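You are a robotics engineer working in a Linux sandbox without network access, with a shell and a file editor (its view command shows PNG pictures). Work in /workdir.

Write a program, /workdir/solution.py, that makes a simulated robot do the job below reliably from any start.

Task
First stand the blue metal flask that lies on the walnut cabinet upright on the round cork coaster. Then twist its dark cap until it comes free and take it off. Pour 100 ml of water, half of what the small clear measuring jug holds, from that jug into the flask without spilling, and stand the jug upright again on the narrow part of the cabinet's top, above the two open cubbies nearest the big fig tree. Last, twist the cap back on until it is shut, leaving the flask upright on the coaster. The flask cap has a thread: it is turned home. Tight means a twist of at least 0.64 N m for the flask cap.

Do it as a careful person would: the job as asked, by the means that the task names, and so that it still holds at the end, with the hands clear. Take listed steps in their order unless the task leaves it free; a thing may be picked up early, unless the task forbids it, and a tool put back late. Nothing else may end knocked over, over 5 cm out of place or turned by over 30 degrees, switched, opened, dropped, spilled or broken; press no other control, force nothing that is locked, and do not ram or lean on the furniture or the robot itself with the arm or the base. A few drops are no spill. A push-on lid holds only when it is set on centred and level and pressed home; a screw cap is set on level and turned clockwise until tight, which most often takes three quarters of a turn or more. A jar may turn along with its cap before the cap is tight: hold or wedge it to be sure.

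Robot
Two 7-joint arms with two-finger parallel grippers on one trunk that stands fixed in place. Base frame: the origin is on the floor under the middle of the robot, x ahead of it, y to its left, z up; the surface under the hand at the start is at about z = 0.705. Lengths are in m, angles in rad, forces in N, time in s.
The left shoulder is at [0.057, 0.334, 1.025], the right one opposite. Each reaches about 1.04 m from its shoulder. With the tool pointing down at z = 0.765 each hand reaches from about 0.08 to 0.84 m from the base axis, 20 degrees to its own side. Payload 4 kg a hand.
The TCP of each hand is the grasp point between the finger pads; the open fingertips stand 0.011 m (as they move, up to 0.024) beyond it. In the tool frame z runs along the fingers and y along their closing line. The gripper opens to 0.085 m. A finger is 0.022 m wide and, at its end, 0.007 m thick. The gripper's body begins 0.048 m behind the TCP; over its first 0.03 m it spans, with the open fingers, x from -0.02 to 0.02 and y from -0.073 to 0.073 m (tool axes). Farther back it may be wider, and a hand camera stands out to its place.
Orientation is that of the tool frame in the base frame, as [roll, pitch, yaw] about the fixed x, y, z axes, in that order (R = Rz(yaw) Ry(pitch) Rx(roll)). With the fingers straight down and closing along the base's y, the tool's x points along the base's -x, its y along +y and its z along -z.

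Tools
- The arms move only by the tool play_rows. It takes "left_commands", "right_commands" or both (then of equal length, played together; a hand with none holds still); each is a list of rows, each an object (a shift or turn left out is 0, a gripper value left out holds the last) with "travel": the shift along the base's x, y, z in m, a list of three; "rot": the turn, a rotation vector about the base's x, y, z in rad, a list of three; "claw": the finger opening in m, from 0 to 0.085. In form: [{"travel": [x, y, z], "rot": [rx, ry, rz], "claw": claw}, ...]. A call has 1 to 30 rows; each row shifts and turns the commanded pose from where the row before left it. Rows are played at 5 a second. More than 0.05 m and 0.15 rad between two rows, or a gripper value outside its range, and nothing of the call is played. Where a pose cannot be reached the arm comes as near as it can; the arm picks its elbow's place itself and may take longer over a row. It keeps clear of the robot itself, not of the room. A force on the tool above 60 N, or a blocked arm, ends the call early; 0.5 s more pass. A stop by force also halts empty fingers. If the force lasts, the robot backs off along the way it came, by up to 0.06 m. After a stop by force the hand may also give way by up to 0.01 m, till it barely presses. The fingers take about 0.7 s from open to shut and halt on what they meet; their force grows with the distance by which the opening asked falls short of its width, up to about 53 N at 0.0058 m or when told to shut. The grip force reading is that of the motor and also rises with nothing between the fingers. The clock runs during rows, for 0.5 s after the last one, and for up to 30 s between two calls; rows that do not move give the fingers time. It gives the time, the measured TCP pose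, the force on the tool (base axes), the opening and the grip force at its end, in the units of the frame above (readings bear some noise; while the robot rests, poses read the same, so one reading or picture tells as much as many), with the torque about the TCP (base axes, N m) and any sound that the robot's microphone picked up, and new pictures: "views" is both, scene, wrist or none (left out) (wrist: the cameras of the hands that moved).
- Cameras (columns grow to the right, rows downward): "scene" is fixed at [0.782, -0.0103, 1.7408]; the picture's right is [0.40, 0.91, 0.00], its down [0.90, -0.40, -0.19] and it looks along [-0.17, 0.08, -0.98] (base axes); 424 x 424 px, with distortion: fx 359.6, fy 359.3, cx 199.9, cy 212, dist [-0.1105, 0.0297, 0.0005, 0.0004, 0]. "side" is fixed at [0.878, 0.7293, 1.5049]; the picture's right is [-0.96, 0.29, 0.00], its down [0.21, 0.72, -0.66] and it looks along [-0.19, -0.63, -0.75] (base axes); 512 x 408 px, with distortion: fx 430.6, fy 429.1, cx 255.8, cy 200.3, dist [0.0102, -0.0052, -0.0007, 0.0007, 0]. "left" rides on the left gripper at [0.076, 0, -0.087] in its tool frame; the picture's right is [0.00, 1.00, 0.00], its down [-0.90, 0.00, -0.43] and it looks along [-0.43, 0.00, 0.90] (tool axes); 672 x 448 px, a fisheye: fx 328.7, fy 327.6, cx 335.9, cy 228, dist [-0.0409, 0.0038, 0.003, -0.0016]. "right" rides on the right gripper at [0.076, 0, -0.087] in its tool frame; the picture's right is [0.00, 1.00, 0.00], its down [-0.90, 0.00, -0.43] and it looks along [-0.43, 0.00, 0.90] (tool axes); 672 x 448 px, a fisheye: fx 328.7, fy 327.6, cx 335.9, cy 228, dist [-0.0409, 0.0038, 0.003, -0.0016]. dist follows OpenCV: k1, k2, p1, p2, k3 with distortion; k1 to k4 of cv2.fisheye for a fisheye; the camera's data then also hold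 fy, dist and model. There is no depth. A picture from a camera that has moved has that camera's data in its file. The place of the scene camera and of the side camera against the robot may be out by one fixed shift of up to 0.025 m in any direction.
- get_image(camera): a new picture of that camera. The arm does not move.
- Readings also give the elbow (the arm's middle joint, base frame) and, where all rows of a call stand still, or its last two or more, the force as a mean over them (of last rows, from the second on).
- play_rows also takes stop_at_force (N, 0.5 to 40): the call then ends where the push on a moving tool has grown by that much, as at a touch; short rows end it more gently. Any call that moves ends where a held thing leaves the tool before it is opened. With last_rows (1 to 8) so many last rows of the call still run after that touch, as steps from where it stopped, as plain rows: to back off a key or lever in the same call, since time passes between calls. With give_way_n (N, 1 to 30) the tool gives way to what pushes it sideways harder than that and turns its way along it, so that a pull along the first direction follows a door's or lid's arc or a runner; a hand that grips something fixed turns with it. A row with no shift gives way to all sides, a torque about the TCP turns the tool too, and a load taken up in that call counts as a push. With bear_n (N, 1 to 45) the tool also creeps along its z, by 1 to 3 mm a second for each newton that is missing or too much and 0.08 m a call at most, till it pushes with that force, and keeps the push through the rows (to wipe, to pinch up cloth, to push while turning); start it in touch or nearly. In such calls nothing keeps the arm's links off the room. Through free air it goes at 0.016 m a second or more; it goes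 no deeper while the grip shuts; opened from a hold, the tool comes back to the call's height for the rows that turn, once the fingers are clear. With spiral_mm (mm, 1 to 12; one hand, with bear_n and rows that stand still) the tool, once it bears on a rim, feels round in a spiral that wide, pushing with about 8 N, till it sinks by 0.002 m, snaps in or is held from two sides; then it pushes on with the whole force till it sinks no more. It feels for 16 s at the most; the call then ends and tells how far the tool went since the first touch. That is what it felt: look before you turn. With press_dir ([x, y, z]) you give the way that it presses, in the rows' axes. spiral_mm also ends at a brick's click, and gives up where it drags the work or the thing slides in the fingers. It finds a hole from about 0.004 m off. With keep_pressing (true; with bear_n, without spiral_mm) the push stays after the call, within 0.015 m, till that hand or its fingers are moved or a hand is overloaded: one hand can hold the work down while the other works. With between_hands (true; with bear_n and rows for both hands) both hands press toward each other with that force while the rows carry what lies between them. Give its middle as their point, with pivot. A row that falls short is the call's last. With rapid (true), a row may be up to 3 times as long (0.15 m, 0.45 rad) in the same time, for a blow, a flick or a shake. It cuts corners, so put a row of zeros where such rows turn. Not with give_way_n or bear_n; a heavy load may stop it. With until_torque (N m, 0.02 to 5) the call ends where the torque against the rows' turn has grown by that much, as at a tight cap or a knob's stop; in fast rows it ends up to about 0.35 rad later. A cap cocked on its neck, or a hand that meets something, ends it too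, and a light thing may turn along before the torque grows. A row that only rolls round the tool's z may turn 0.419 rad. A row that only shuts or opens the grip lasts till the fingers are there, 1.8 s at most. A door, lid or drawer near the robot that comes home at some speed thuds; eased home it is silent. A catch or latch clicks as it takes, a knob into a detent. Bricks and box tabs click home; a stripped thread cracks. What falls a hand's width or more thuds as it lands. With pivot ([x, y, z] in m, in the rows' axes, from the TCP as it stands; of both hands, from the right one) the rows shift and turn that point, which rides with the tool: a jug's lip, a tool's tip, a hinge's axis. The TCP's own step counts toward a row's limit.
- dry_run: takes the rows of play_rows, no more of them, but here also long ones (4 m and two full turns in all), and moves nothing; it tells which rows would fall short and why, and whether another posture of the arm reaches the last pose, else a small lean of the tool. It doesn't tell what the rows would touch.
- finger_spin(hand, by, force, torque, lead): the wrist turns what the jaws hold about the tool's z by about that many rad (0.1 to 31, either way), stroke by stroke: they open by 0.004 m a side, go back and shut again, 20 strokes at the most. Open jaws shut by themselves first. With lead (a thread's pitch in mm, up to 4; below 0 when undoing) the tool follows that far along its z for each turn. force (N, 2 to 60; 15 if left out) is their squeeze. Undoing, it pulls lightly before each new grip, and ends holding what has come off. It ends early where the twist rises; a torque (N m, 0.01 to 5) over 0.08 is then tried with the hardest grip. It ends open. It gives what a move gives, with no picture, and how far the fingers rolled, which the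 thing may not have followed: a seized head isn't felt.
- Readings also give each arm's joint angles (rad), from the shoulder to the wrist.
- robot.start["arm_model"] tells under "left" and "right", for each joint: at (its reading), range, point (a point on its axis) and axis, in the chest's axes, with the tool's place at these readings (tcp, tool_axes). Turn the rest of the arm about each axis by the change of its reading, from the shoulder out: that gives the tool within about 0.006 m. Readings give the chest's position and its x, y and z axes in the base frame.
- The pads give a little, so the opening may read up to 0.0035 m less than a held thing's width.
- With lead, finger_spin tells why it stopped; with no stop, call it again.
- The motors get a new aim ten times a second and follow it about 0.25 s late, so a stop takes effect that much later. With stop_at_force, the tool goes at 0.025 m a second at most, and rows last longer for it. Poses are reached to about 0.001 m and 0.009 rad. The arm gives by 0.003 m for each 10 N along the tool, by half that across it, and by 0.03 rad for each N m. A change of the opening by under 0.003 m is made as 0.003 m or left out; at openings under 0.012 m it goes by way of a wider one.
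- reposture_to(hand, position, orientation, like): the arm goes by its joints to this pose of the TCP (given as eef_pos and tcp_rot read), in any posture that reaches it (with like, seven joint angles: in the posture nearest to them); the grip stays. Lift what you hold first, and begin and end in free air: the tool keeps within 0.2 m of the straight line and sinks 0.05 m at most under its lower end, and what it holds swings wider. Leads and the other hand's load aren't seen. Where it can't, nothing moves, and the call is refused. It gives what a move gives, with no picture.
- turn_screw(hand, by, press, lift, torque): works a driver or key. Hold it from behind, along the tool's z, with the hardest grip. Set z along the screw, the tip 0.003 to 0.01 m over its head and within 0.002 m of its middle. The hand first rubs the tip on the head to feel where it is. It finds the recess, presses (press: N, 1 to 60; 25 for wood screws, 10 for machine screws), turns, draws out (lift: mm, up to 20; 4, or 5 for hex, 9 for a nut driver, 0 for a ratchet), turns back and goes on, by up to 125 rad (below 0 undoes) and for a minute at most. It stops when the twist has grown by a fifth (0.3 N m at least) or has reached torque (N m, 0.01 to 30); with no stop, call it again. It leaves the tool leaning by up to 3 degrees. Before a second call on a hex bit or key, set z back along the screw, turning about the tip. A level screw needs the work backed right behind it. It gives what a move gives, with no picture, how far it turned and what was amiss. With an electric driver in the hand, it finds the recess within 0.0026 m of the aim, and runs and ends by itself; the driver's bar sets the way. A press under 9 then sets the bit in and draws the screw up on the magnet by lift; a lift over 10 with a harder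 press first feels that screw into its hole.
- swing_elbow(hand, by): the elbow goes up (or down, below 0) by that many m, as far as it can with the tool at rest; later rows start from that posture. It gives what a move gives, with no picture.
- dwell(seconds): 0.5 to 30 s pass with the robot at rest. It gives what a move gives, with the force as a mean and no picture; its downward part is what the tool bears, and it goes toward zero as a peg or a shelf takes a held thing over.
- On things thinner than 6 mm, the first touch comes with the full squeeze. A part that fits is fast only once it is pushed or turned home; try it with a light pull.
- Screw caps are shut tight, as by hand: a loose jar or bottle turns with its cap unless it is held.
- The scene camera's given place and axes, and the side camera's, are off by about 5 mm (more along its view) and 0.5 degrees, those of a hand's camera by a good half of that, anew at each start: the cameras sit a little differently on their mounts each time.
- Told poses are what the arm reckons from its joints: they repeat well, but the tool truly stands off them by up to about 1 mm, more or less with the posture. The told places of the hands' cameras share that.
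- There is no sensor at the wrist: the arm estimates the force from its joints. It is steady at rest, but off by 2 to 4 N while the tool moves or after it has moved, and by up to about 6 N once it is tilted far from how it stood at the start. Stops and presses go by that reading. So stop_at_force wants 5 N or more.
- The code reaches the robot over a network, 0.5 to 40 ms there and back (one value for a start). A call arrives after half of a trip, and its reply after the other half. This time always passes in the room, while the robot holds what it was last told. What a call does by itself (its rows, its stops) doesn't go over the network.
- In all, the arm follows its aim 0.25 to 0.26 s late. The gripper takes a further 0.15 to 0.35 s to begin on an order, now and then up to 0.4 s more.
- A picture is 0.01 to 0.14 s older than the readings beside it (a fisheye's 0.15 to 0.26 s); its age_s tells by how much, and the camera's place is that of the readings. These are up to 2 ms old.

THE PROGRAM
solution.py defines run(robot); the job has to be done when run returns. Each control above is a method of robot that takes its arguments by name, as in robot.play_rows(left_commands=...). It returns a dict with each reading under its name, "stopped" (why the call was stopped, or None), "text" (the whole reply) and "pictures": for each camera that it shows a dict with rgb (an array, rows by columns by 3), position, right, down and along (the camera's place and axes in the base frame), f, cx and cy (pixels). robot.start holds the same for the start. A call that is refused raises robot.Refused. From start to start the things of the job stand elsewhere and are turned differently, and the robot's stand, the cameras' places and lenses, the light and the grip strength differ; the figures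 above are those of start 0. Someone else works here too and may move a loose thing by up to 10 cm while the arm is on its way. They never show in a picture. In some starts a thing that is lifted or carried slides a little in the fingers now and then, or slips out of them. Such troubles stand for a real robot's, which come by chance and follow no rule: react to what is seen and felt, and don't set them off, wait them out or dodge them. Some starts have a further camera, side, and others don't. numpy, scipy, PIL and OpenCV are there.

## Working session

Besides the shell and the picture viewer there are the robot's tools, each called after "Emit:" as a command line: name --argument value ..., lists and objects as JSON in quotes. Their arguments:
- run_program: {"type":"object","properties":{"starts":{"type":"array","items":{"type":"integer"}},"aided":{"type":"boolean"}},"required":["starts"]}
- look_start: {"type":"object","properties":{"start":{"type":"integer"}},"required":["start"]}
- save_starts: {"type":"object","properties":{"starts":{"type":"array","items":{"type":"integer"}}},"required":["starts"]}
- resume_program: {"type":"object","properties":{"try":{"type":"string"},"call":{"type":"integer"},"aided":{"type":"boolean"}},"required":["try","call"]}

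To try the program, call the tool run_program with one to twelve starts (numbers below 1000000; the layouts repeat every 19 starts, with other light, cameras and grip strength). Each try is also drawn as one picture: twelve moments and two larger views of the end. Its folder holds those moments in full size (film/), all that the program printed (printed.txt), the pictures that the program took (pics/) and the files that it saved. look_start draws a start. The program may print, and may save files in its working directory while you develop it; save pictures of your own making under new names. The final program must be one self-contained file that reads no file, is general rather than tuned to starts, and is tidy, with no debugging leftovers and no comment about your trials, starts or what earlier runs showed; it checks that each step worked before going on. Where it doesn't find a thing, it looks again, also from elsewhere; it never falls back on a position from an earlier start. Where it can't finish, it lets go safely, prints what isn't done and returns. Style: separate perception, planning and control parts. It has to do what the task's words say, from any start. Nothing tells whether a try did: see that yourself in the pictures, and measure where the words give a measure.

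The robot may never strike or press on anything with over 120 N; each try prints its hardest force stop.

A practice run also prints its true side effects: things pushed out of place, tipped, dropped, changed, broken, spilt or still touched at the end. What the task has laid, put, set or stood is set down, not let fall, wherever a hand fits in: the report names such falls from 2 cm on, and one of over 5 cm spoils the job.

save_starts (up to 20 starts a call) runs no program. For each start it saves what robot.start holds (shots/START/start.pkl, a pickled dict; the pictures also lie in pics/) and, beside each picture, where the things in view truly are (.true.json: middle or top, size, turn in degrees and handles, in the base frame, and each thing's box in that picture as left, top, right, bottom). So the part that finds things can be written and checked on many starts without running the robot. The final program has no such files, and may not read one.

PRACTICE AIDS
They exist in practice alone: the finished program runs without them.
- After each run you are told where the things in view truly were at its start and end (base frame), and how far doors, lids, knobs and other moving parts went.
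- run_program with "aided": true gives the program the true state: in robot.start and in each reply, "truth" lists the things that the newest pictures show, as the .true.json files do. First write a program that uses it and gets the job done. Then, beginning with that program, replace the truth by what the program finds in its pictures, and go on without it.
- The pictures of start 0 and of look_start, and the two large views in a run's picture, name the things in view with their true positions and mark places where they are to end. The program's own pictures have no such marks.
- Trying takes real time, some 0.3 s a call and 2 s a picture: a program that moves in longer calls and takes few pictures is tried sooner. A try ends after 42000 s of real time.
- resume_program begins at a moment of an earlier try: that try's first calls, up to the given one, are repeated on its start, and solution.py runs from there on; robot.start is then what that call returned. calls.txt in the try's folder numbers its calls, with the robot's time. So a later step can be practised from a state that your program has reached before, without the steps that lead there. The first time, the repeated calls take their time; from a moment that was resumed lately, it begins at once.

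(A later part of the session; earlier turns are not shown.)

```bash
cd /workdir && cat src/35_moves* src/40_control*
```

```text
# ----------------------------------------------------------------------------------------------
# Planning: grips, and the routes for each part of the job
# ----------------------------------------------------------------------------------------------

class Grip:
    """How a hand takes a thing: the tool's pose in the thing's frame, the opening before, and the width held."""

    def __init__(self, thing, tool, opening, width, cost=0.0, from_above=False):
        self.thing, self.tool, self.opening, self.width = thing, tool, opening, width
        self.cost, self.from_above, self.weight, self.unslid = cost, from_above, WEIGHTS[thing], self

    @property
    def balls(self):
        return moved_balls(inverse(self.tool), SHAPES[self.thing])

    def before(self, T):
        return shifted(T, 0.07 * UP) if self.from_above else backed(T, 0.10)

    def slid_to(self, tool):
        slid = copy.copy(self)
        slid.tool = tool
        return slid


def spread(step, limit):
    """Angles about zero, the smallest first."""
    return rad(sorted(range(-limit, limit + 1, step), key=abs))


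def round_grips(thing, height, pitches):
    return [Grip(thing, pose(height * UP, facing(0, rad(pitch))), FULL_OPEN, 2 * FLASK_R, 0.1 * rank)
            for rank, pitch in enumerate(pitches)]


def handle_grip(yaw, pitch, height, opening, width, cost):
    on_handle = pose((HANDLE_X, 0, height), turn(y=-HANDLE_SLANT) @ facing(rad(yaw), rad(pitch)))
    return Grip("jug", backed(on_handle, 0.006), opening, width, cost)


def rim_grip(angle, side, pitch):
    on_wall = pose((jug_radius(0.128), 0, 0.134), turn(y=rad(5)) @ facing(side * np.pi / 2, rad(pitch)))
    return Grip("jug", pose(R=turn(z=rad(angle))) @ on_wall, 0.04, 0.007, 0.3 + (60 - pitch) / 50, from_above=True)


STAND_GRIPS = round_grips("flask", 0.14, (20, 30, 10, 40, 0))
HOLD_GRIPS = round_grips("flask", 0.06, (12, 22, 32))
CAP_GRIPS = round_grips("cap", CAP_H - 0.016, (35, 45, 30, 60))
POUR_GRIPS = [handle_grip(yaw, pitch, 0.085, 0.032, 0.010, 0.1 * rank)
              for rank, pitch in enumerate((20, 10, 30)) for yaw in (-90, 90)]
JUG_GRIPS = ([handle_grip(0, pitch, 0.10, 0.05, 0.021, 0.0) for pitch in (30, 15, 50)] + POUR_GRIPS
             + [rim_grip(sign * angle, side, pitch) for pitch in (60, 50, 75) for angle in range(50, 151, 20)
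                for sign in (1, -1) for side in (1, -1)])

POUR_READY, POUR_STEEPEST = rad(55), rad(82)


def cap_seat(flask):
    return flask @ pose((FLASK_H - CAP_H) * UP)


def pouring_pose(flask, azimuth, tilt):
    """The jug at this tilt: its lip closes in on the mouth, and stays over it once water can run."""
    tilts = (0, rad(40), POUR_READY)
    short, above = np.interp(tilt, tilts, (0.075, 0.035, 0.008)), np.interp(tilt, tilts, (0.045, 0.035, 0.020))
    R = turn(z=azimuth) @ turn(y=tilt)
    return pose(flask[:3, 3] + (MOUTH_H + above) * UP - short * level(azimuth) - R @ JUG_LIP, R)


class Planner:
    """Routes for one arm in a given world, past the given bodies of the other arm."""

    def __init__(self, chain, world, bodies=None):
        self.chain, self.world, self.bodies = chain, world, bodies

    def room(self, **changes):
        return Room(self.world.but(**changes), self.bodies)

    def heading(self, point):
        return bearing(point - self.chain.shoulder)

    def feasible(self, *legs):
        return Route(legs).rate(self.chain)

    def reach(self, grip, place):
        T = place @ grip.tool
        return Leg([grip.before(T), T], self.room(**{grip.thing: place}), grip.opening,
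                   hand_room=self.room(**{grip.thing: None}))

    def leave(self, grip, place):
        return self.reach(grip, place).reversed()

    def carry(self, grip, places, aloft=False):
        """A thing that stands right at the wall may be lifted along it."""
        room, load_room, cabinet = self.room(**{grip.thing: None}), self.room(**{grip.thing: None}), self.world.cabinet
        from_top = places[0][2, 3] < TOP_Z + 0.04 and len(places) > 1
        if from_top:
            shape = moved_balls(places[0], SHAPES[grip.thing])
            load_room.wall = max(room.wall, ((shape[:, :3] - cabinet.origin) @ cabinet.back + shape[:, 3]).max() + 0.013)
        return Leg([P @ grip.tool for P in places], room, grip.width, grip, None, load_room, aloft, from_top)

    def upright_ways(self, A, B):
        """Places of a thing on its way from A to B: straight, by a detour toward the arm, or over everything."""
        low = max(A[2, 3], B[2, 3], TOP_Z + 0.05)
        off_wall = -0.01 * self.world.cabinet.back * (A[2, 3] < TOP_Z + 0.02)
        a, b = shifted(at_height(A, low), off_wall), at_height(B, low)
        middle = between(a, b, [0.5])[0]
        yield 0.0, [A, a, b, B]
        for detour in (0.10, 0.20):
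            yield detour, [A, a, shifted(middle, -detour * level(self.heading(middle[:3, 3]))), b, B]
        yield 0.4, [A, a, at_height(a, TOP_Z + 0.28), at_height(B, TOP_Z + 0.28), B]

    def turned_places(self, grip, foot, step, limit):
        """Upright places at this foot, by how far they turn the hand from the arm's own heading."""
        for offset in spread(step, limit):
            yield abs(offset), standing(foot, self.heading(foot) + offset - bearing(grip.tool[:3, 2]))

    def looks(self, target, distance, dips, outward, opening):
        """Poses of an empty hand whose camera looks at the target from this distance, about this steeply."""
        for offset, (rank, dip), roll in itertools.product(spread(20, 40), enumerate(rad(dips)), (0, np.pi)):
            R = facing(self.heading(target) + self.chain.inward * outward + offset, dip - np.cos(roll) * CAMERA_DIP, roll)
            T = pose(target - R @ (CAMERA_AT + distance * CAMERA_ALONG), R)
            yield Route([Leg([T], self.room(), opening)], (0.3 + 2 * outward) * abs(offset) + 0.2 * rank)

    def stand_ups(self, grip, start):
        """Legs that take the held flask from wherever it is onto the coaster, and the hand away from it."""
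        T = start @ grip.tool
        for (turned, goal), height, long_way in itertools.product(
                self.turned_places(grip, self.world.seat, 15, 45), (0.25, 0.33), (False, True)):
            swing = sweep(at_height(T, TOP_Z + height), at_height(goal @ grip.tool, TOP_Z + height), long_way)
            places = [key @ inverse(grip.tool) for key in swing]
            yield Route([self.carry(grip, [start, places[0]]), self.carry(grip, places, aloft=True),
                         self.carry(grip, [places[-1], goal]), self.leave(grip, goal)],
                        grip.cost + 0.3 * turned, grip=grip, goal=goal)

    def flask_moves(self):
        """Take the flask, lying or standing, and stand it on the coaster."""
        flask = self.world.flask
        for grip in STAND_GRIPS:
            for place in [flask] if lies(flask) else [P for _, P in self.turned_places(grip, flask[:3, 3], 20, 40)]:
                take = self.reach(grip, place)
                if self.feasible(take):
                    moves = self.stand_ups(grip, place) if lies(flask) else self.puts(grip, place, [self.world.seat])
                    yield from best_routes(self.chain, (route.after(take) for route in moves), enough=3)

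    def holds(self, station=None):
        """Take the standing flask low on its body; with a station, also carry it there."""
        for grip in HOLD_GRIPS:
            for turned, place in self.turned_places(grip, self.world.flask[:3, 3], 15, 60):
                take = self.reach(grip, place)
                if station is None:
                    yield Route([take], grip.cost + 0.2 * turned, grip=grip, place=place, goal=place)
                elif self.feasible(take):
                    yield from (r.after(take, place=place) for r in self.puts(grip, place, [station], False))

    def twists(self, grips):
        """Strokes about the flask's axis from one turn of the hand to another, and the cap's way off its seat."""
        flask, bare = self.world.flask, self.room(flask=None)
        opened = self.room(capped=False)
        heading = self.heading(flask[:3, 3])
        for width, grip, middle in itertools.product(rad([90, 70, 50, 35, 25]), grips, spread(10, 60)):
            yaws = heading + middle + width * np.linspace(-0.5, 0.5, 5)
            keys = [cap_seat(standing(flask[:3, 3], yaw)) @ grip.tool for yaw in yaws]
            lifted = [shifted(key, 0.05 * UP) for key in keys[::-1]]
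            away = shifted(lifted[-1], -0.10 * level(yaws[0]))
            strokes = Leg([grip.before(keys[0]), *keys, *keys[-2::-1], *keys[1:]], self.room(), FULL_OPEN, hand_room=bare)
            strokes.least_bend = 0.3
            yield Route([strokes,
                         Leg([keys[-1], lifted[0]], opened, grip.width, grip, bare, bare),
                         Leg([*lifted, away], opened, grip.width, grip)],
                        grip.cost + (np.pi / 2 - width) + 0.2 * abs(middle), grip=grip, yaws=(yaws[0], yaws[-1]))

    def cap_takes(self, grips):
        """Take the cap from where it stands on the top."""
        for grip in grips:
            for turned, place in self.turned_places(grip, self.world.cap[:3, 3], 20, 60):
                yield Route([self.reach(grip, place), self.carry(grip, [place, shifted(place, 0.1 * UP)])],
                            grip.cost + 0.2 * turned, grip=grip)

    def cap_puts(self, grip):
        """Stand the held cap on the top, handy for this arm and out of the way."""
        handy = self.chain.shoulder + 0.66 * level(self.heading(self.world.seat) - self.chain.inward * rad(25))
        spots = [spot for spot in self.free_spots("cap", 0.06) if span(spot, self.world.seat) > 0.2]
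        for spot in sorted(spots, key=lambda spot: span(spot, handy)):
            for turned, goal in self.turned_places(grip, spot, 30, 30):
                yield Route([self.carry(grip, [shifted(goal, 0.1 * UP), goal]), self.leave(grip, goal)],
                            0.2 * turned, grip=grip, goal=goal)

    def tilt(self, grip, azimuth):
        places = [pouring_pose(self.world.flask, azimuth, tilt) for tilt in (0, rad(40), POUR_READY, POUR_STEEPEST)]
        return Leg([P @ grip.tool for P in places], self.room(jug=None), grip.width, grip,
                   load_room=self.room(jug=None, flask=None))

    def tilts(self, grip, start):
        """Bring the held jug to the flask and tip it."""
        for turned, place in self.turned_places(grip, self.world.flask[:3, 3], 12, 72):
            azimuth = bearing(place[:3, 0])
            tilt = self.tilt(grip, azimuth)
            if self.feasible(tilt):
                for detour, way in self.upright_ways(start, pouring_pose(self.world.flask, azimuth, 0)):
                    yield Route([self.carry(grip, way), tilt], grip.cost + detour + 0.1 * turned,
                                grip=grip, azimuth=azimuth)

    def pours(self):
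        """Take the jug where it stands and pour from it."""
        for grip in POUR_GRIPS:
            take = self.reach(grip, self.world.jug)
            if self.feasible(take):
                yield from best_routes(self.chain, (r.after(take) for r in self.tilts(grip, self.world.jug)), enough=4)

    def puts(self, grip, start, goals, leave=True):
        """Stand the held thing on one of these goals: whole poses, or spots where any turn will do."""
        for rank, spot in enumerate(goals):
            for turned, goal in [(0.0, spot)] if spot.ndim == 2 else self.turned_places(grip, spot, 15, 60):
                end = self.leave(grip, goal)
                if self.feasible(self.carry(grip, [goal]), end):
                    for detour, way in self.upright_ways(start, goal):
                        yield Route([self.carry(grip, way)] + [end] * leave,
                                    grip.cost + detour + 0.2 * turned + 0.03 * rank, grip=grip, goal=goal)

    def free_spots(self, thing, margin, narrow_only=False):
        """Spots on the top where this thing would stand well clear of all else."""
        spots = self.world.cabinet.spots(margin, narrow_only)
        radius = JUG_RIM_R if thing == "jug" else FLASK_R
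        gaps = self.room(**{thing: None}).clearance((spots + 0.03 * UP)[:, None], radius, False)
        return spots[(gaps > 0.04) & (span(spots, self.world.seat) > COASTER_R + radius + 0.05)]

    def jug_spots(self):
        """Free spots on the narrow top, those near its middle first."""
        middle = self.world.cabinet.point(-0.02, 0.08)
        return sorted(self.free_spots("jug", 0.085, True), key=lambda spot: span(spot, middle))

    def jug_moves(self):
        """Take the jug and stand it on the narrow top."""
        for grip in JUG_GRIPS:
            take = self.reach(grip, self.world.jug)
            if self.feasible(take):
                moves = self.puts(grip, self.world.jug, self.jug_spots())
                yield from best_routes(self.chain, (route.after(take) for route in moves), enough=2)

    def stagings(self, pourer):
        """Move the jug to a place and a turn from which the pourer can take it by the handle and pour."""
        jug = self.world.jug
        takes = best_routes(self.chain, (Route([self.reach(g, jug)], g.cost, grip=g) for g in JUG_GRIPS), enough=12)
        handy = pourer.chain.shoulder + 0.68 * level(pourer.heading(self.world.seat) - pourer.chain.inward * rad(22))
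        spots = sorted(self.free_spots("jug", 0.085), key=lambda spot: span(spot, handy))
        for foot, side in itertools.product(spots[:40:4], POUR_GRIPS[:2]):
            for turned, goal in pourer.turned_places(side, foot, 25, 75):
                moves = (Route([take.legs[0], self.carry(take.grip, way), self.leave(take.grip, goal)],
                               take.cost + detour + 0.2 * turned, grip=take.grip, goal=goal)
                         for take in takes[:6] if self.feasible(self.leave(take.grip, goal))
                         for detour, way in self.upright_ways(jug, goal))
                for move in best_routes(self.chain, moves, enough=3)[:1]:
                    pour = next(Planner(pourer.chain, pourer.world.but(jug=goal), pourer.bodies).pours(), None)
                    if pour:
                        move.score += pour.score
                        yield move

    def outlets(self, q, T, opening, load):
        """Straight ways from a pose into freer air: where each ends, and the posture there."""
        yield T, q
        for back, up in ((0.03, 0.12), (0.12, 0.08), (0.10, 0.22)):
            end = shifted(T, up * UP - back * level(self.heading(T[:3, 3])))
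            way = Route([Leg([T, end], self.room(), opening, load, escape=True)])
            if way.rate(self.chain, q):
                yield end, way.postures[-1]

    def transit(self, q, T, route, opening, load):
        """A way from the posture q and pose T to the route's start: poses, then postures (or none), then poses."""
        room = self.room()
        pairs = list(itertools.product(self.outlets(q, T, opening, load),
                                       self.outlets(route.postures[0], route.start, opening, load)))
        pairs.sort(key=lambda pair: gap(T, pair[0][0])[0] + gap(route.start, pair[1][0])[0])
        for long_way, ((A, _), (B, _)) in itertools.product((False, True), pairs):
            keys = [T, *sweep(A, B, long_way), route.start]
            whole = Route([Leg(keys, room, opening, load, escape=True), *route.legs], route.cost)
            if whole.rate(self.chain, q) and whole.score > route.score - 0.7:
                return keys, None, None
        for lift, ((A, a), (B, b)) in itertools.product((0.0, 0.3), pairs):
            raised = lift * np.eye(7)[1]
            stops = [a, a - raised, b - raised, b] if lift else [a, b]
            postures = np.concatenate([np.linspace(*ends, 25) for ends in zip(stops, stops[1:])])
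            tools, joints, _ = self.chain.forward(postures)
            leg, arm_gaps = Leg([], room, opening, load), room.arm_clearance(joints)
            needed = np.clip(min(leg.tool_clearance(tools[[0, -1]]), *arm_gaps[[0, -1]]) - 0.008, 0.02, 0.045)
            borne = self.chain.strain(postures, joints, tools, load).max() < self.chain.LIFTS_NM
            if borne and min(leg.tool_clearance(tools), arm_gaps.min()) > needed:
                return [T, A], stops, [B, route.start]
        return None
# ----------------------------------------------------------------------------------------------
# Control: moving the arms and checking that they got there
# ----------------------------------------------------------------------------------------------

class Trouble(Exception):
    """A step did not work."""


class Refusal(Trouble):
    """The robot would not make a move; nothing has moved."""


# Paces: the largest shift (m) and turn (rad) of one row.
FREE, LOADED, LEVEL, NEAR = (0.045, 0.14), (0.03, 0.12), (0.02, 0.08), (0.012, 0.06)
CREEP, POURING = (0.003, 0.03), (0.005, 0.011)


def paced(keys, pace):
    """Poses for rows through the keys, easing in and out of each bend."""
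    poses, run = [], [keys[0]]
    for A, B, C in zip(keys, keys[1:], [*keys[2:], None]):
        run.append(B)
        if C is None or np.linalg.norm(B[:3, 3] - A[:3, 3] - (C[:3, 3] - B[:3, 3])) > 0.005:
            ends = np.cumsum([0] + [max(np.divide(gap(*pair), pace)) + 1e-9 for pair in zip(run, run[1:])])
            if ends[-1] > 0.02:
                weights = np.minimum(1, 0.4 * (1 + np.arange(int(np.ceil(ends[-1] + 1.6)))))
                weights = np.minimum(weights, weights[::-1])
                for s in np.cumsum(weights) / weights.sum() * ends[-1]:
                    i = min(np.searchsorted(ends, s), len(ends) - 1) - 1
                    poses.extend(between(run[i], run[i + 1], [(s - ends[i]) / (ends[i + 1] - ends[i])]))
            run = [B]
    return poses


class Arm:
    """One arm: its readings, the pose it was last told, and what it holds.

    engaged is the grip by which the fingers stand about a thing; grip is set only while they hold it.
    """

    def __init__(self, robot, hand, arms):
        self.robot, self.hand, self.arms = robot, hand, arms
        self.chain, self.calls = Chain(robot.start, hand), 0
        self.read(robot.start)
        self.aim, self.grip, self.engaged, self.taken_from = self.pose, None, None, None

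    def read(self, reply):
        def reading(name):
            return np.array(reply[f"{self.hand}_{name}"], float)
        self.pose = pose(reading("eef_pos"), Rotation.from_euler("xyz", reading("tcp_rot")).as_matrix())
        self.q, self.opening = reading("joint angles"), float(reading("opening"))

    def call(self, control, **arguments):
        """Tells why the robot stopped, if it did; both arms then aim at where they are."""
        try:
            reply = getattr(self.robot, control)(**arguments)
        except self.robot.Refused as refusal:
            raise Refusal(f"the {self.hand} arm refused {control}: {refusal}") from refusal
        self.calls += 1
        for arm in self.arms.values():
            arm.read(reply)
            if reply["stopped"]:
                arm.aim = arm.pose
        return reply["stopped"]

    @property
    def held(self):
        """Pose of the held thing."""
        return self.pose @ inverse(self.grip.tool)

    def holds(self, grip):
        return 0.6 * grip.width - 0.002 < self.opening < grip.width + 0.007

    def play(self, poses, **options):
        """One row to each pose; tells why the robot stopped, if it did."""
        poses = densify([self.aim, *poses], 0.049, 0.148)[1:]
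        for k in range(0, len(poses), 30):
            part = [self.aim, *poses[k:k + 30]]
            rows = [{"travel": (B[:3, 3] - A[:3, 3]).tolist(), "rot": rotation_between(A, B).tolist()}
                    for A, B in zip(part, part[1:])]
            stopped = self.call("play_rows", **{self.hand + "_commands": rows}, **options)
            self.aim = self.pose if stopped else part[-1]
            if self.grip and not self.holds(self.grip):
                thing, self.grip = self.grip.thing, None
                raise Trouble(f"the {thing} slipped out of the {self.hand} hand")
            if stopped:
                return stopped
        return None

    def go(self, keys, pace, **options):
        return self.play(paced([self.aim, *keys], pace), **options)

    def check_arrival(self, distance, angle):
        if differs(self.pose, self.aim, distance, angle):
            self.go([self.pose], NEAR)
            self.aim = self.pose
            raise Trouble(f"the {self.hand} hand did not get where it should")

    def move(self, keys, pace):
        """Goes through the keys and makes sure of the last."""
        stopped = self.go(keys, pace)
        if stopped:
            raise Trouble(f"the {self.hand} hand was {stopped}")
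        self.check_arrival(0.015, 0.08)
        if differs(self.pose, keys[-1], 0.0018, 0.02):
            self.aim = self.pose
            self.go(keys[-1:], NEAR)

    def lower(self, T, force):
        """Creeps down to T unless something bears the hand up first; a stop counts once it is felt twice."""
        stop = np.inf
        while self.go([T], CREEP, stop_at_force=force) and stop - self.pose[2, 3] > 0.003:
            stop = self.pose[2, 3]
            if stop - T[2, 3] < 0.006:
                break

    def feel_for_hole(self):
        """Presses down lightly and circles until the held thing sinks."""
        self.play([self.aim] * 3, bear_n=10, spiral_mm=6, press_dir=(-UP).tolist())
        self.aim = self.pose

    def reposture(self, stops, goal):
        """Goes by the joints through these postures, in pieces short enough to keep to the checked path."""
        ahead = [q for a, b in zip(stops, stops[1:]) for q in np.linspace(a, b, 2 + int(np.abs(b - a).max() / 1.6))[1:]]
        while ahead:
            T = self.chain.forward(ahead[0][None])[0][0] if len(ahead) > 1 else goal
            try:
                stopped = self.call("reposture_to", hand=self.hand, position=T[:3, 3].tolist(), like=ahead[0].tolist(),
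                                    orientation=Rotation.from_matrix(T[:3, :3]).as_euler("xyz").tolist())
            except Refusal:
                if np.abs(ahead[0] - self.q).max() < 0.4:
                    raise
                ahead.insert(0, (ahead[0] + self.q) / 2)
                continue
            self.aim = self.pose if stopped else T
            if stopped:
                raise Trouble(f"the {self.hand} arm was {stopped}")
            ahead.pop(0)

    def claw(self, opening):
        if abs(opening - self.opening) > 0.002:
            self.call("play_rows", **{self.hand + "_commands": [{"claw": opening}]})

    def enter(self, grip, T):
        """Brings the open fingers about a thing."""
        self.engaged = grip
        self.move([grip.before(T), T], NEAR)

    def close(self):
        """Shuts the fingers; True if they hold something of the right width."""
        self.claw(0.0)
        self.grip = self.engaged if self.holds(self.engaged) else None
        return self.grip is not None

    def release(self):
        self.grip = None
        self.claw(self.engaged.opening)

    def let_go(self):
        """Opens the fingers and draws them back."""
        self.release()
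        grip, self.engaged = self.engaged, None
        self.move([grip.before(self.aim)], NEAR)

    def wait(self, seconds):
        self.call("dwell", seconds=seconds)

    def swing(self, foot, yaws, rise, step, **options):
        """Turns the hand about the axis of a flask with its foot here, from one yaw to another, rising on the way."""
        count = max(2, int(np.ceil(abs(yaws[1] - yaws[0]) / step)))
        tool = (self.grip or self.engaged).tool
        poses = [cap_seat(standing(foot + f * rise * UP, yaws[0] + f * (yaws[1] - yaws[0]))) @ tool
                 for f in np.arange(1, count + 1) / count]
        stopped = self.play(poses, **options)
        self.check_arrival(0.015, 0.25)
        return stopped
```

```bash
cd /workdir && cat src/45_crew*
```

```text
# ----------------------------------------------------------------------------------------------
# Control: both arms with their eyes
# ----------------------------------------------------------------------------------------------

class Crew:
    """Moving about, looking for things, taking them and setting them down."""

    def __init__(self, robot):
        self.arms = {}
        self.arms.update({hand: Arm(robot, hand, self.arms) for hand in HANDS})
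        self.eyes, self.world = Eyes(robot, self.arms), None

    def partner(self, arm):
        return self.arms[other(arm.hand)]

    def nearest(self, point):
        return sorted(self.arms.values(), key=lambda arm: span(arm.chain.shoulder, point))

    def planner(self, arm, past_partner=False):
        """Plans leave out the other arm, which makes way, unless it is at work or they are to go past it."""
        partner = self.partner(arm)
        if not past_partner and not partner.engaged:
            return Planner(arm.chain, self.world)
        bodies = arm_bodies(partner.chain, partner.q, partner.opening, partner.grip if self.hangs(partner) else None)
        return Planner(arm.chain, self.world, bodies)

    def hangs(self, arm):
        """Whether the hand holds something that nothing else bears."""
        thing = arm.grip and arm.grip.thing
        return bool(thing) and getattr(self.world, thing) is None and not (thing == "cap" and self.world.capped)

    # Moving about

    def make_way(self, arm, route):
        """Sends the other arm aside if this arm's route comes near it; False if it finds no way."""
        partner = self.partner(arm)
        swept = arm_bodies(arm.chain, route.postures[::3], FULL_OPEN, route.legs[-1].load)
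        own = arm_bodies(partner.chain, partner.q, partner.opening)
        gaps = np.linalg.norm(own[:, None, :3] - swept[:, :3], axis=2) - own[:, 3:] - swept[:, 3]
        return bool(partner.engaged) or gaps.min() > 0.06 or self.stand_by(partner, swept)

    def travel(self, arm, routes, make_way=True):
        """Goes to the start of the first of these routes to which there is a way; None if there is none."""
        for route in routes:
            if make_way and not self.make_way(arm, route):
                continue
            way = self.planner(arm, True).transit(arm.q, arm.aim, route, arm.opening, arm.grip)
            if way:
                (out, postures, back), pace = way, LOADED if arm.grip else FREE
                arm.move(out, pace)
                with contextlib.suppress(Refusal):
                    if postures:
                        arm.reposture(postures, back[0])
                        arm.move(back, pace)
                    return route
        return None

    def travel_to(self, arm, routes, what):
        route = self.travel(arm, routes)
        if route is None:
            raise Trouble(f"the {arm.hand} hand finds no way to {what}")
        return route

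    def onward(self, arm, routes, what, enough=6, suits=lambda route: True):
        """The best of these routes from the posture that the arm is in, if possible one that suits."""
        routes = best_routes(arm.chain, routes, arm.q, enough=enough)
        for route in itertools.chain(filter(suits, routes), routes):
            if self.make_way(arm, route):
                return route
        raise Trouble(f"the {arm.hand} hand finds no way to {what}")

    def look_at(self, arm, target, distances, dips, outward=0.0, keep_off=None):
        planner = self.planner(arm, True)
        if keep_off is not None:
            planner.bodies = np.concatenate([planner.bodies, keep_off + [0, 0, 0, 0.05]])
        looks = itertools.chain(*(planner.looks(target, d, dips, outward, arm.opening) for d in distances))
        return self.travel(arm, best_routes(arm.chain, looks, near=arm.q, enough=10), False) is not None

    def stand_by(self, arm, keep_off=None):
        """Takes a hand out of the way, to where its camera sees the coaster and what stands on it."""
        distances = max(0.5, span(self.world.seat, arm.chain.shoulder) - 0.5) + np.array([0, 0.12, 0.25, 0.4])
        return any(self.look_at(arm, self.world.seat, distances, (48, 38, 58, 28), rad(outward), keep_off)
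                   for outward in (45, 70, 20))

    # Looking

    def sees(self, camera, thing, anywhere=False):
        """Looks for a thing with one camera. From afar, only a clear change of its place is taken over."""
        found, known = self.eyes.locate(thing, self.world, camera, anywhere), getattr(self.world, thing)
        if found is None:
            return False
        doubt = 0.025 if camera == "scene" else 0.012 * (self.eyes.distance(camera, found) > 0.48)
        if known is None or not doubt or differs(found, known, doubt, 14 * doubt):
            setattr(self.world, thing, found)
        return True

    def glance(self):
        """Checks from above that what was left on the top is still in its place."""
        for thing in ("flask", "jug", "cap", "coaster"):
            covered = thing == "coaster" and self.world.flask is not None and span(self.world.flask[:3, 3], self.world.seat) < 0.03
            if getattr(self.world, thing) is not None and not covered:
                self.sees("scene", thing)

    def find(self, thing, *arms):
        """Looks for a thing from where these hands and the scene camera are, and then from elsewhere."""
        if not any(self.sees(camera, thing) for camera in (*(arm.hand for arm in arms), "scene")):
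            self.search(thing)

    def search(self, thing):
        """Goes round with a free hand's camera: to where the thing was last seen, then over the whole top."""
        known, cabinet = getattr(self.world, thing), self.world.cabinet
        targets = [cabinet.point(*spot) for spot in ((0, -0.2), (0, 0.12), (-0.3, -0.45))]
        for target in targets if known is None else [known[:3, 3], *targets]:
            for arm in self.nearest(target):
                if not arm.engaged and self.look_at(arm, target + 0.05 * UP, (0.42, 0.55, 0.7), (60, 45, 35)):
                    if self.sees(arm.hand, thing, True) or self.sees("scene", thing, True):
                        return
        raise Trouble(f"the {thing} is not to be seen")

    def track(self, arm):
        """Measures how the held thing sits in the fingers."""
        seen = self.eyes.track(arm.grip.thing, self.world, arm, HANDS if arm.grip.thing == "jug" else [arm.hand])
        if seen is not None:
            arm.grip = arm.grip.slid_to(inverse(seen) @ arm.pose)

    # Taking and setting down

    def take(self, arm, thing, plan, inspect=lambda arm: None):
        """Goes to a thing, looks whether it is still there, and grips it; plan() offers the routes."""
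        for attempt in range(5):
            route, planned = self.travel_to(arm, plan(), f"the {thing}"), getattr(self.world, thing)
            arm.claw(route.grip.opening)
            if not self.sees(arm.hand, thing) and attempt < 2:
                self.search(thing)
                continue
            place = getattr(self.world, thing)
            if differs(planned, place, 0.015, rad(10)):
                self.glance()
                continue
            inspect(arm)
            arm.enter(route.grip, place @ inverse(planned) @ route.legs[0].keys[-1])
            if arm.close():
                setattr(self.world, thing, None)
                arm.taken_from = arm.held
                return route
            arm.let_go()
        raise Trouble(f"the {thing} could not be gripped")

    def set_down(self, arm, goal):
        """Lowers the held thing, which hangs over its goal, until it is borne there; the hand keeps hold."""
        thing = arm.grip.thing
        self.track(arm)
        for _ in range(3):
            arm.move([shifted(goal @ arm.grip.tool, 0.025 * UP)], NEAR)
            arm.lower(shifted(goal @ arm.grip.tool, -0.002 * UP), 10)
            self.track(arm)
            if abs(lean(arm.held) - lean(goal)) < rad(4) and arm.held[2, 3] < goal[2, 3] + 0.03:
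                setattr(self.world, thing, settled(thing, arm.held, self.world))
                return
        raise Trouble(f"the {thing} does not come to stand")

    def carry(self, arm, goals, what, leave=True, **choice):
        """Takes the held thing to one of these goals and stands it there."""
        route = self.onward(arm, self.planner(arm).puts(arm.grip, arm.held, goals, leave), what, **choice)
        arm.move(route.legs[0].keys[1:-1], LEVEL)
        self.set_down(arm, route.goal)
        if leave:
            arm.let_go()

    def unload(self, arm):
        """Frees a hand; what hangs in it is stood where it came from, or else on a free spot."""
        if self.hangs(arm) and arm.held[2, 3] < TOP_Z + 0.25:
            with contextlib.suppress(Trouble):
                arm.move([shifted(arm.aim, 0.04 * UP)], NEAR)
        if self.hangs(arm):
            thing = arm.grip.thing
            self.track(arm)
            spots = sorted(self.planner(arm).free_spots(thing, 0.07), key=lambda spot: span(spot, arm.pose[:3, 3]))
            sources = [] if arm.taken_from is None else [arm.taken_from]
            self.carry(arm, sources + spots[:30], f"a place for the {thing}")
        elif arm.engaged:
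            arm.let_go()
```

```bash
cd /workdir && cat src/50_job*
```

```text
# ----------------------------------------------------------------------------------------------
# The job
# ----------------------------------------------------------------------------------------------

POUR_ML, SHORT_ML, JUG_ML = 100.0, 22.0, 200.0
LEAD, THREAD = 0.004 / (2 * np.pi), rad(450)
TIGHT_NM = 1.1


class Job(Crew):
    """The steps of the job. The worker holds the flask and pours; the twister sees to the cap."""

    STEPS, TROUBLES = 30, 8

    def __init__(self, robot):
        super().__init__(robot)
        self.worker = self.twister = None
        self.shared = self.shut = False
        self.filled, self.to_keep, self.poured, self.pourings = None, None, 0.0, 0
        self.unscrewed = 0.0

    def run(self):
        troubles, upset = 0, False
        for _ in range(self.STEPS):
            try:
                step = self.survey if self.world is None else self.recover if upset else self.next_step()
                if step is None:
                    break
                step()
                upset = False
            except Trouble as trouble:
                print(f"Trouble: {trouble}.")
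                troubles, upset = troubles + 1, True
                if troubles == self.TROUBLES:
                    break

    def next_step(self):
        """What is to be done next, as things stand now."""
        self.glance()
        if not self.shared:
            return self.share_out
        if not self.on_coaster():
            return self.stand_flask
        if not self.has_water():
            return self.open_flask if self.world.capped else self.pour
        if not self.jug_is_away():
            return self.move_jug_away
        return None if self.shut else self.shut_flask

    def on_coaster(self):
        flask = self.world.flask
        return flask is not None and not lies(flask) and span(flask[:3, 3], self.world.seat) < 0.013

    def has_water(self):
        return self.poured > POUR_ML - SHORT_ML or self.pourings > 2

    def jug_is_away(self):
        return self.world.jug is not None and self.world.cabinet.margin(self.world.jug[:3, 3], True) > JUG_RIM_R

    def undone(self):
        seen = self.world is not None and self.world.coaster is not None
        done = {"stand the flask on the coaster": seen and self.on_coaster(),
                "take off its cap": seen and (self.pourings or not self.world.capped),
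                "pour 100 ml into it": abs(self.poured - POUR_ML) < SHORT_ML,
                "stand the jug on the narrow top": self.pourings and self.jug_is_away(),
                "shut the flask again": self.shut}
        return [part for part, is_done in done.items() if not is_done]

    def clear_hands(self):
        """Sets down what the hands hold and takes them away from the things."""
        arms = sorted(self.arms.values(), key=lambda arm: arm is self.worker)
        with contextlib.suppress(Trouble):
            self.unload(arms[0])
        for arm in arms[::-1]:
            self.unload(arm)
        for arm in arms:
            self.stand_by(arm)

    def recover(self):
        self.clear_hands()
        for thing in ("flask", "jug"):
            self.find(thing, *self.arms.values())
        self.sees("scene", "coaster")
        if self.world.cap is None and not lies(self.world.flask) and self.unscrewed > THREAD / 2:
            self.world.capped = self.eyes.capped(self.world, HANDS)
        self.shared = False

    def wind_down(self):
        for _ in range(2):
            with contextlib.suppress(Trouble):
                if self.world is not None and self.world.coaster is not None:
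                    self.clear_hands()
                break
        if self.undone():
            print(f"Not done: {'; '.join(self.undone())}.")

    # Survey, and who does what

    def survey(self):
        cabinet = self.eyes.cabinet()
        if cabinet is None:
            for arm in self.arms.values():
                arm.move([shifted(arm.aim, (-0.05, 0.0, 0.04))], FREE)
            raise Trouble("the cabinet is not to be seen")
        self.world = World(cabinet)
        try:
            for thing in [thing for thing in ("coaster", "flask", "jug") if not self.sees("scene", thing)]:
                self.search(thing)
            jug = self.world.jug[:3, 3]
            for arm in self.nearest(jug):
                if self.look_at(arm, jug + 0.08 * UP, (0.30, 0.38), (65, 55, 45)):
                    self.find("jug", arm)
                    self.sees(arm.hand, "coaster")
                    break
        except Trouble:
            self.world = None
            raise

    def twist_plans(self, world, worker, elsewhere=True):
        """Ways for one hand to hold the flask, on the coaster if possible, each with the other hand's strokes."""
        holding, chain = Planner(worker.chain, world), self.partner(worker).chain
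        stations = [None]
        if elsewhere:
            spots = holding.free_spots("flask", 0.07)
            awkward = np.maximum(*(np.abs(span(spots, c.shoulder) - 0.7) for c in (worker.chain, chain)))
            stations += list(spots[np.argsort(awkward)[:8]])
        for station in stations:
            plans = []
            for hold in best_routes(worker.chain, holding.holds(station), near=worker.q, enough=5):
                bodies = arm_bodies(worker.chain, hold.postures[-1], hold.grip.width)
                twists = Planner(chain, world.but(flask=hold.goal), bodies).twists(CAP_GRIPS)
                twist = best(best_routes(chain, twists, enough=4))
                if twist:
                    hold.score += twist.score
                    plans.append(hold)
            if plans:
                return ranked(plans)
        return []

    def share_out(self):
        """Picks the worker, and moves the jug first if it is in the way or out of the worker's reach."""
        stood = self.world.but(flask=standing(self.world.seat), capped=True, cap=None)
        arms = sorted(self.nearest((self.world.seat + self.world.jug[:3, 3]) / 2), key=lambda arm: arm is not self.worker)
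        for elsewhere, worker in itertools.product((False, True), arms):
            self.worker, self.twister, self.shared = worker, self.partner(worker), True
            pourer = Planner(worker.chain, stood.but(capped=False))
            if self.twist_plans(stood, worker, elsewhere):
                if self.has_water() or best(pourer.pours(), 1) or best(pourer.stagings(pourer), 1):
                    return
            for arm in [] if self.has_water() else arms:
                for move in itertools.islice(Planner(arm.chain, self.world).stagings(pourer), 3):
                    if self.twist_plans(stood.but(jug=move.goal), worker, elsewhere):
                        return self.stage_jug(arm, pourer)
        self.shared = False
        raise Trouble("the things are out of reach")

    def stage_jug(self, arm, pourer):
        """Stands the jug where the worker can take it by the handle and pour."""
        route = self.take(arm, "jug", lambda: ranked(self.planner(arm).stagings(pourer), 3))
        self.carry(arm, [route.goal], "a better place for the jug")
        self.find("jug", arm)

    # The flask

    def stand_flask(self):
        plans = {arm: best(Planner(arm.chain, self.world).flask_moves()) for arm in self.arms.values()}
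        able = [arm for arm in plans if plans[arm]]
        if not able:
            raise Trouble("the flask is out of reach")
        arm = max(able, key=lambda arm: plans[arm].score + 0.5 * (arm is self.twister))
        self.stand_by(self.partner(arm))
        self.take(arm, "flask", lambda: ranked(self.planner(arm).flask_moves()))
        if lies(arm.held):
            route = self.onward(arm, self.planner(arm).stand_ups(arm.grip, arm.held), "the coaster")
            arm.move([key for leg in route.legs[:2] for key in leg.keys[1:]], LOADED)
            self.track(arm)
        self.onto_coaster(arm)

    def onto_coaster(self, arm):
        self.glance()
        self.sees(self.partner(arm).hand, "coaster")
        self.carry(arm, [self.world.seat], "the coaster")
        self.find("flask", arm)
        self.sees(arm.hand, "coaster")

    def hold_flask(self):
        """The worker grips the flask, and takes it to where the twister can work if that is not the coaster."""
        worker = self.worker
        self.stand_by(self.twister)
        route = self.take(worker, "flask", lambda: self.twist_plans(self.world, worker))
        if len(route.legs) > 1:
            self.carry(worker, [route.goal], "a place that both hands reach", leave=False)
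        self.world.flask = settled("flask", worker.held, self.world)

    def leave_flask(self):
        """The twister makes way, and the worker lets go of the flask on the coaster."""
        self.stand_by(self.twister)
        if span(self.world.flask[:3, 3], self.world.seat) > COASTER_R:
            self.world.flask = None
            self.onto_coaster(self.worker)
        else:
            self.worker.let_go()
            self.find("flask", self.worker)

    # The cap

    def twist_routes(self, grips):
        return best_routes(self.twister.chain, self.planner(self.twister).twists(grips), near=self.twister.q)

    def reach_cap_on_flask(self):
        """Brings the twister's fingers about the cap; gives the flask's foot and the yaws of the strokes."""
        twister = self.twister
        route = self.travel_to(twister, self.twist_routes(CAP_GRIPS), "the cap")
        twister.claw(FULL_OPEN)
        self.sees(twister.hand, "flask")
        foot = self.world.flask[:3, 3]
        twister.enter(route.grip, cap_seat(standing(foot + self.cap_rise(), route.yaws[0])) @ route.grip.tool)
        return foot, route.yaws

    def cap_rise(self):
        return LEAD * np.clip(self.unscrewed, 0, THREAD) * UP

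    def grip_cap(self):
        if not self.twister.close():
            raise Trouble("the cap is not on the flask")

    def cap_is_loose(self):
        """Pulls the cap a little, and sees whether the flask in the other hand comes along."""
        twister, rest, apart = self.twister, self.twister.aim, self.twister.pose[2, 3] - self.worker.pose[2, 3]
        twister.go([shifted(rest, 0.008 * UP)], CREEP)
        if twister.pose[2, 3] - self.worker.pose[2, 3] - apart > 0.0058:
            return True
        twister.go([rest], CREEP)
        return False

    def unscrew(self, foot, yaws):
        """Turns the cap, stroke by stroke, until it comes free, and stands it on the top."""
        twister, (low, high) = self.twister, yaws
        for _ in range(int(3 * THREAD / (high - low))):
            self.grip_cap()
            twister.swing(foot + self.cap_rise(), (low, high), LEAD * (high - low), 0.13)
            self.unscrewed += high - low
            if self.unscrewed > 0.6 * THREAD and self.cap_is_loose():
                break
            twister.release()
            twister.swing(foot + self.cap_rise(), (high, low), 0.0, 0.14)
        else:
            raise Trouble("the cap does not come off")
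        self.world.capped, self.unscrewed, twister.taken_from = False, THREAD, None
        self.take_cap_away(foot, (high, low))

    def take_cap_away(self, foot, yaws):
        twister = self.twister
        twister.move([cap_seat(standing(foot + 0.05 * UP, yaws[0])) @ twister.grip.tool], NEAR)
        twister.swing(foot + 0.05 * UP, yaws, 0.0, 0.14)
        twister.move([shifted(twister.aim, -0.10 * level(yaws[1]))], LOADED)
        routes = best_routes(twister.chain, self.planner(twister).cap_puts(twister.grip), near=twister.q)
        self.set_down(twister, self.travel_to(twister, routes, "a place for the cap").goal)
        twister.let_go()
        self.find("cap", twister)

    def open_flask(self):
        self.hold_flask()
        self.unscrew(*self.reach_cap_on_flask())
        self.leave_flask()

    def fetch_cap(self):
        """Takes the cap from the top to beside the flask's neck; gives the yaws of the strokes."""
        twister = self.twister
        grips = [route.grip for route in self.twist_routes(CAP_GRIPS)]
        grips = sorted(set(grips), key=grips.index)
        self.take(twister, "cap", lambda: best_routes(twister.chain, self.planner(twister).cap_takes(grips), near=twister.q))
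        twister.move([shifted(twister.aim, 0.1 * UP)], LEVEL)
        return self.travel_to(twister, [route.reversed() for route in self.twist_routes([twister.grip])], "the flask").yaws

    def set_cap_on(self, foot, yaws):
        """Lowers the cap over the neck, feeling for it if it meets the rim; tells whether it sits on the thread."""
        twister, (low, high) = self.twister, yaws

        def over(height, yaw):
            return cap_seat(standing(foot + height * UP, yaw)) @ twister.grip.tool

        def sits():
            return twister.held[2, 3] < cap_seat(standing(foot + self.cap_rise()))[2, 3] + 0.007
        twister.move([over(0.05, low)], LEVEL)
        twister.swing(foot + 0.05 * UP, (low, high), 0.0, 0.14)
        self.track(twister)
        if differs(twister.grip.tool, twister.grip.unslid.tool, 0.005, 0.1):
            return False
        twister.move([over(0.03, high)], NEAR)
        twister.lower(over(LEAD * THREAD - 0.003, high), 8)
        if not sits():
            twister.feel_for_hole()
        return sits()

    def screw(self, foot, yaws):
        """Turns the cap, which the twister holds at the end of a stroke, until two strokes in a row stop."""
        twister, (low, high), stops = self.twister, yaws, 0
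        while stops < 2:
            if self.unscrewed < -2 * THREAD:
                raise Trouble("the cap does not get tight")
            limit = TIGHT_NM if self.unscrewed > -0.3 * THREAD else 0.75 * TIGHT_NM
            start = foot + self.cap_rise() - 0.001 * UP
            drop = LEAD * np.clip(self.unscrewed, 0, high - low)
            stopped = twister.swing(start, (high, low), -drop, 0.08, until_torque=limit)
            yaw = high - wrap(high - bearing(twister.held[:3, 0]))
            self.unscrewed -= high - yaw
            stops = (stops + 1 if high - yaw < rad(25) else 1) if stopped else 0
            twister.release()
            twister.swing(foot + self.cap_rise(), (yaw, high if stops < 2 else low), 0.0, 0.14)
            if stops < 2:
                self.grip_cap()

    def shut_flask(self):
        twister = self.twister
        if not self.world.capped:
            self.find("cap")
        self.hold_flask()
        if self.world.capped:
            foot, yaws = self.reach_cap_on_flask()
            twister.swing(foot + self.cap_rise(), yaws, 0.0, 0.14)
            self.grip_cap()
        for attempt in itertools.count():
            if self.world.capped:
                self.screw(foot, yaws)
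                if self.unscrewed < 0.5 * THREAD:
                    break
                print("The cap got stiff too soon and is taken off again.")
                self.unscrew(foot, yaws)
            if attempt == 4:
                raise Trouble("the cap does not go on")
            yaws = self.fetch_cap()
            self.sees(twister.hand, "flask")
            foot = self.world.flask[:3, 3]
            self.world.capped = self.set_cap_on(foot, yaws)
            if not self.world.capped:
                self.take_cap_away(foot, yaws[::-1])
        self.shut = True
        twister.let_go()
        self.leave_flask()

    # The water

    def pour(self):
        worker, twister = self.worker, self.twister
        if not best(self.planner(worker).pours(), 1):
            return self.stage_jug(worker, self.planner(worker))
        self.take(worker, "jug", lambda: ranked(self.planner(worker).pours(), 24), self.gauge)
        worker.move([shifted(worker.aim, 0.03 * UP - 0.005 * self.world.cabinet.back)], NEAR)
        self.track(worker)
        route = self.onward(worker, self.planner(worker).tilts(worker.grip, worker.held), "pour")
        swept = arm_bodies(worker.chain, route.postures[::3], FULL_OPEN, worker.grip)
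        target = apply(self.world.flask, MOUTH_H * UP) - 0.03 * level(route.azimuth)
        self.look_at(twister, target, (0.28, 0.34, 0.42, 0.52), (50, 40, 60, 30), rad(35), swept)
        self.watch_flask()
        worker.move(route.legs[0].keys[1:], LEVEL)
        self.tip(route.azimuth)
        self.put_jug_away(worker)

    def watch_flask(self):
        before = self.world.flask
        if not self.sees(self.twister.hand, "flask"):
            self.sees("scene", "flask")
        if differs(before, self.world.flask, 0.012, 0.5):
            raise Trouble("the flask is no longer where it was")

    def tip(self, azimuth):
        """Tips the jug till it keeps no more than it is to keep, waits for the stream to end, and rights it."""
        worker = self.worker

        def keys(*tilts):
            return [pouring_pose(self.world.flask, azimuth, tilt) @ worker.grip.tool for tilt in tilts]
        steepest = brentq(lambda tilt: volume_kept(tilt) - self.to_keep, POUR_READY, rad(89))
        brim = min(brentq(lambda tilt: volume_kept(tilt) - self.filled + self.poured, rad(40), rad(89)), steepest) - rad(4)
        self.track(worker)
        worker.move(keys(0, rad(20), rad(40), POUR_READY), LEVEL)
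        try:
            self.watch_flask()
            self.track(worker)
            worker.move(keys(POUR_READY), NEAR)
            self.pourings += 1
            rows = paced([worker.aim, *keys(brim)], LEVEL) + paced(keys(brim, steepest), POURING)
            if worker.play(rows):
                raise Trouble("the jug met something while it poured")
            worker.move(keys(steepest), POURING)
            worker.wait(2.5)
            self.poured = self.filled - self.to_keep
            self.eyes.water = brentq(lambda height: volume_to(height) - self.to_keep, 0, JUG_H)
        finally:
            if worker.grip:
                worker.go(keys(POUR_READY, rad(40), rad(20), 0), LEVEL)

    def gauge(self, arm):
        """Reads the water level in the standing jug; the first reading tells how full it was."""
        seen = self.eyes.gauge(self.world, arm.hand)
        if self.filled is None:
            self.filled = JUG_ML
            self.to_keep = self.filled - POUR_ML

    def put_jug_away(self, arm):
        def leaves_room(route):
            return self.twist_plans(self.world.but(jug=route.goal, capped=True, cap=None), self.worker, False)
        self.track(arm)
        self.carry(arm, self.planner(arm).jug_spots(), "the narrow top", enough=20, suits=leaves_room)
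        self.find("jug", arm)
        self.gauge(arm)

    def move_jug_away(self):
        for arm in self.nearest(self.world.jug[:3, 3]):
            if best(self.planner(arm).jug_moves(), 1):
                self.take(arm, "jug", lambda: ranked(self.planner(arm).jug_moves(), 4))
                return self.put_jug_away(arm)
        raise Trouble("the jug is out of reach")


def run(robot):
    job = Job(robot)
    try:
        job.run()
    finally:
        job.wind_down()
```

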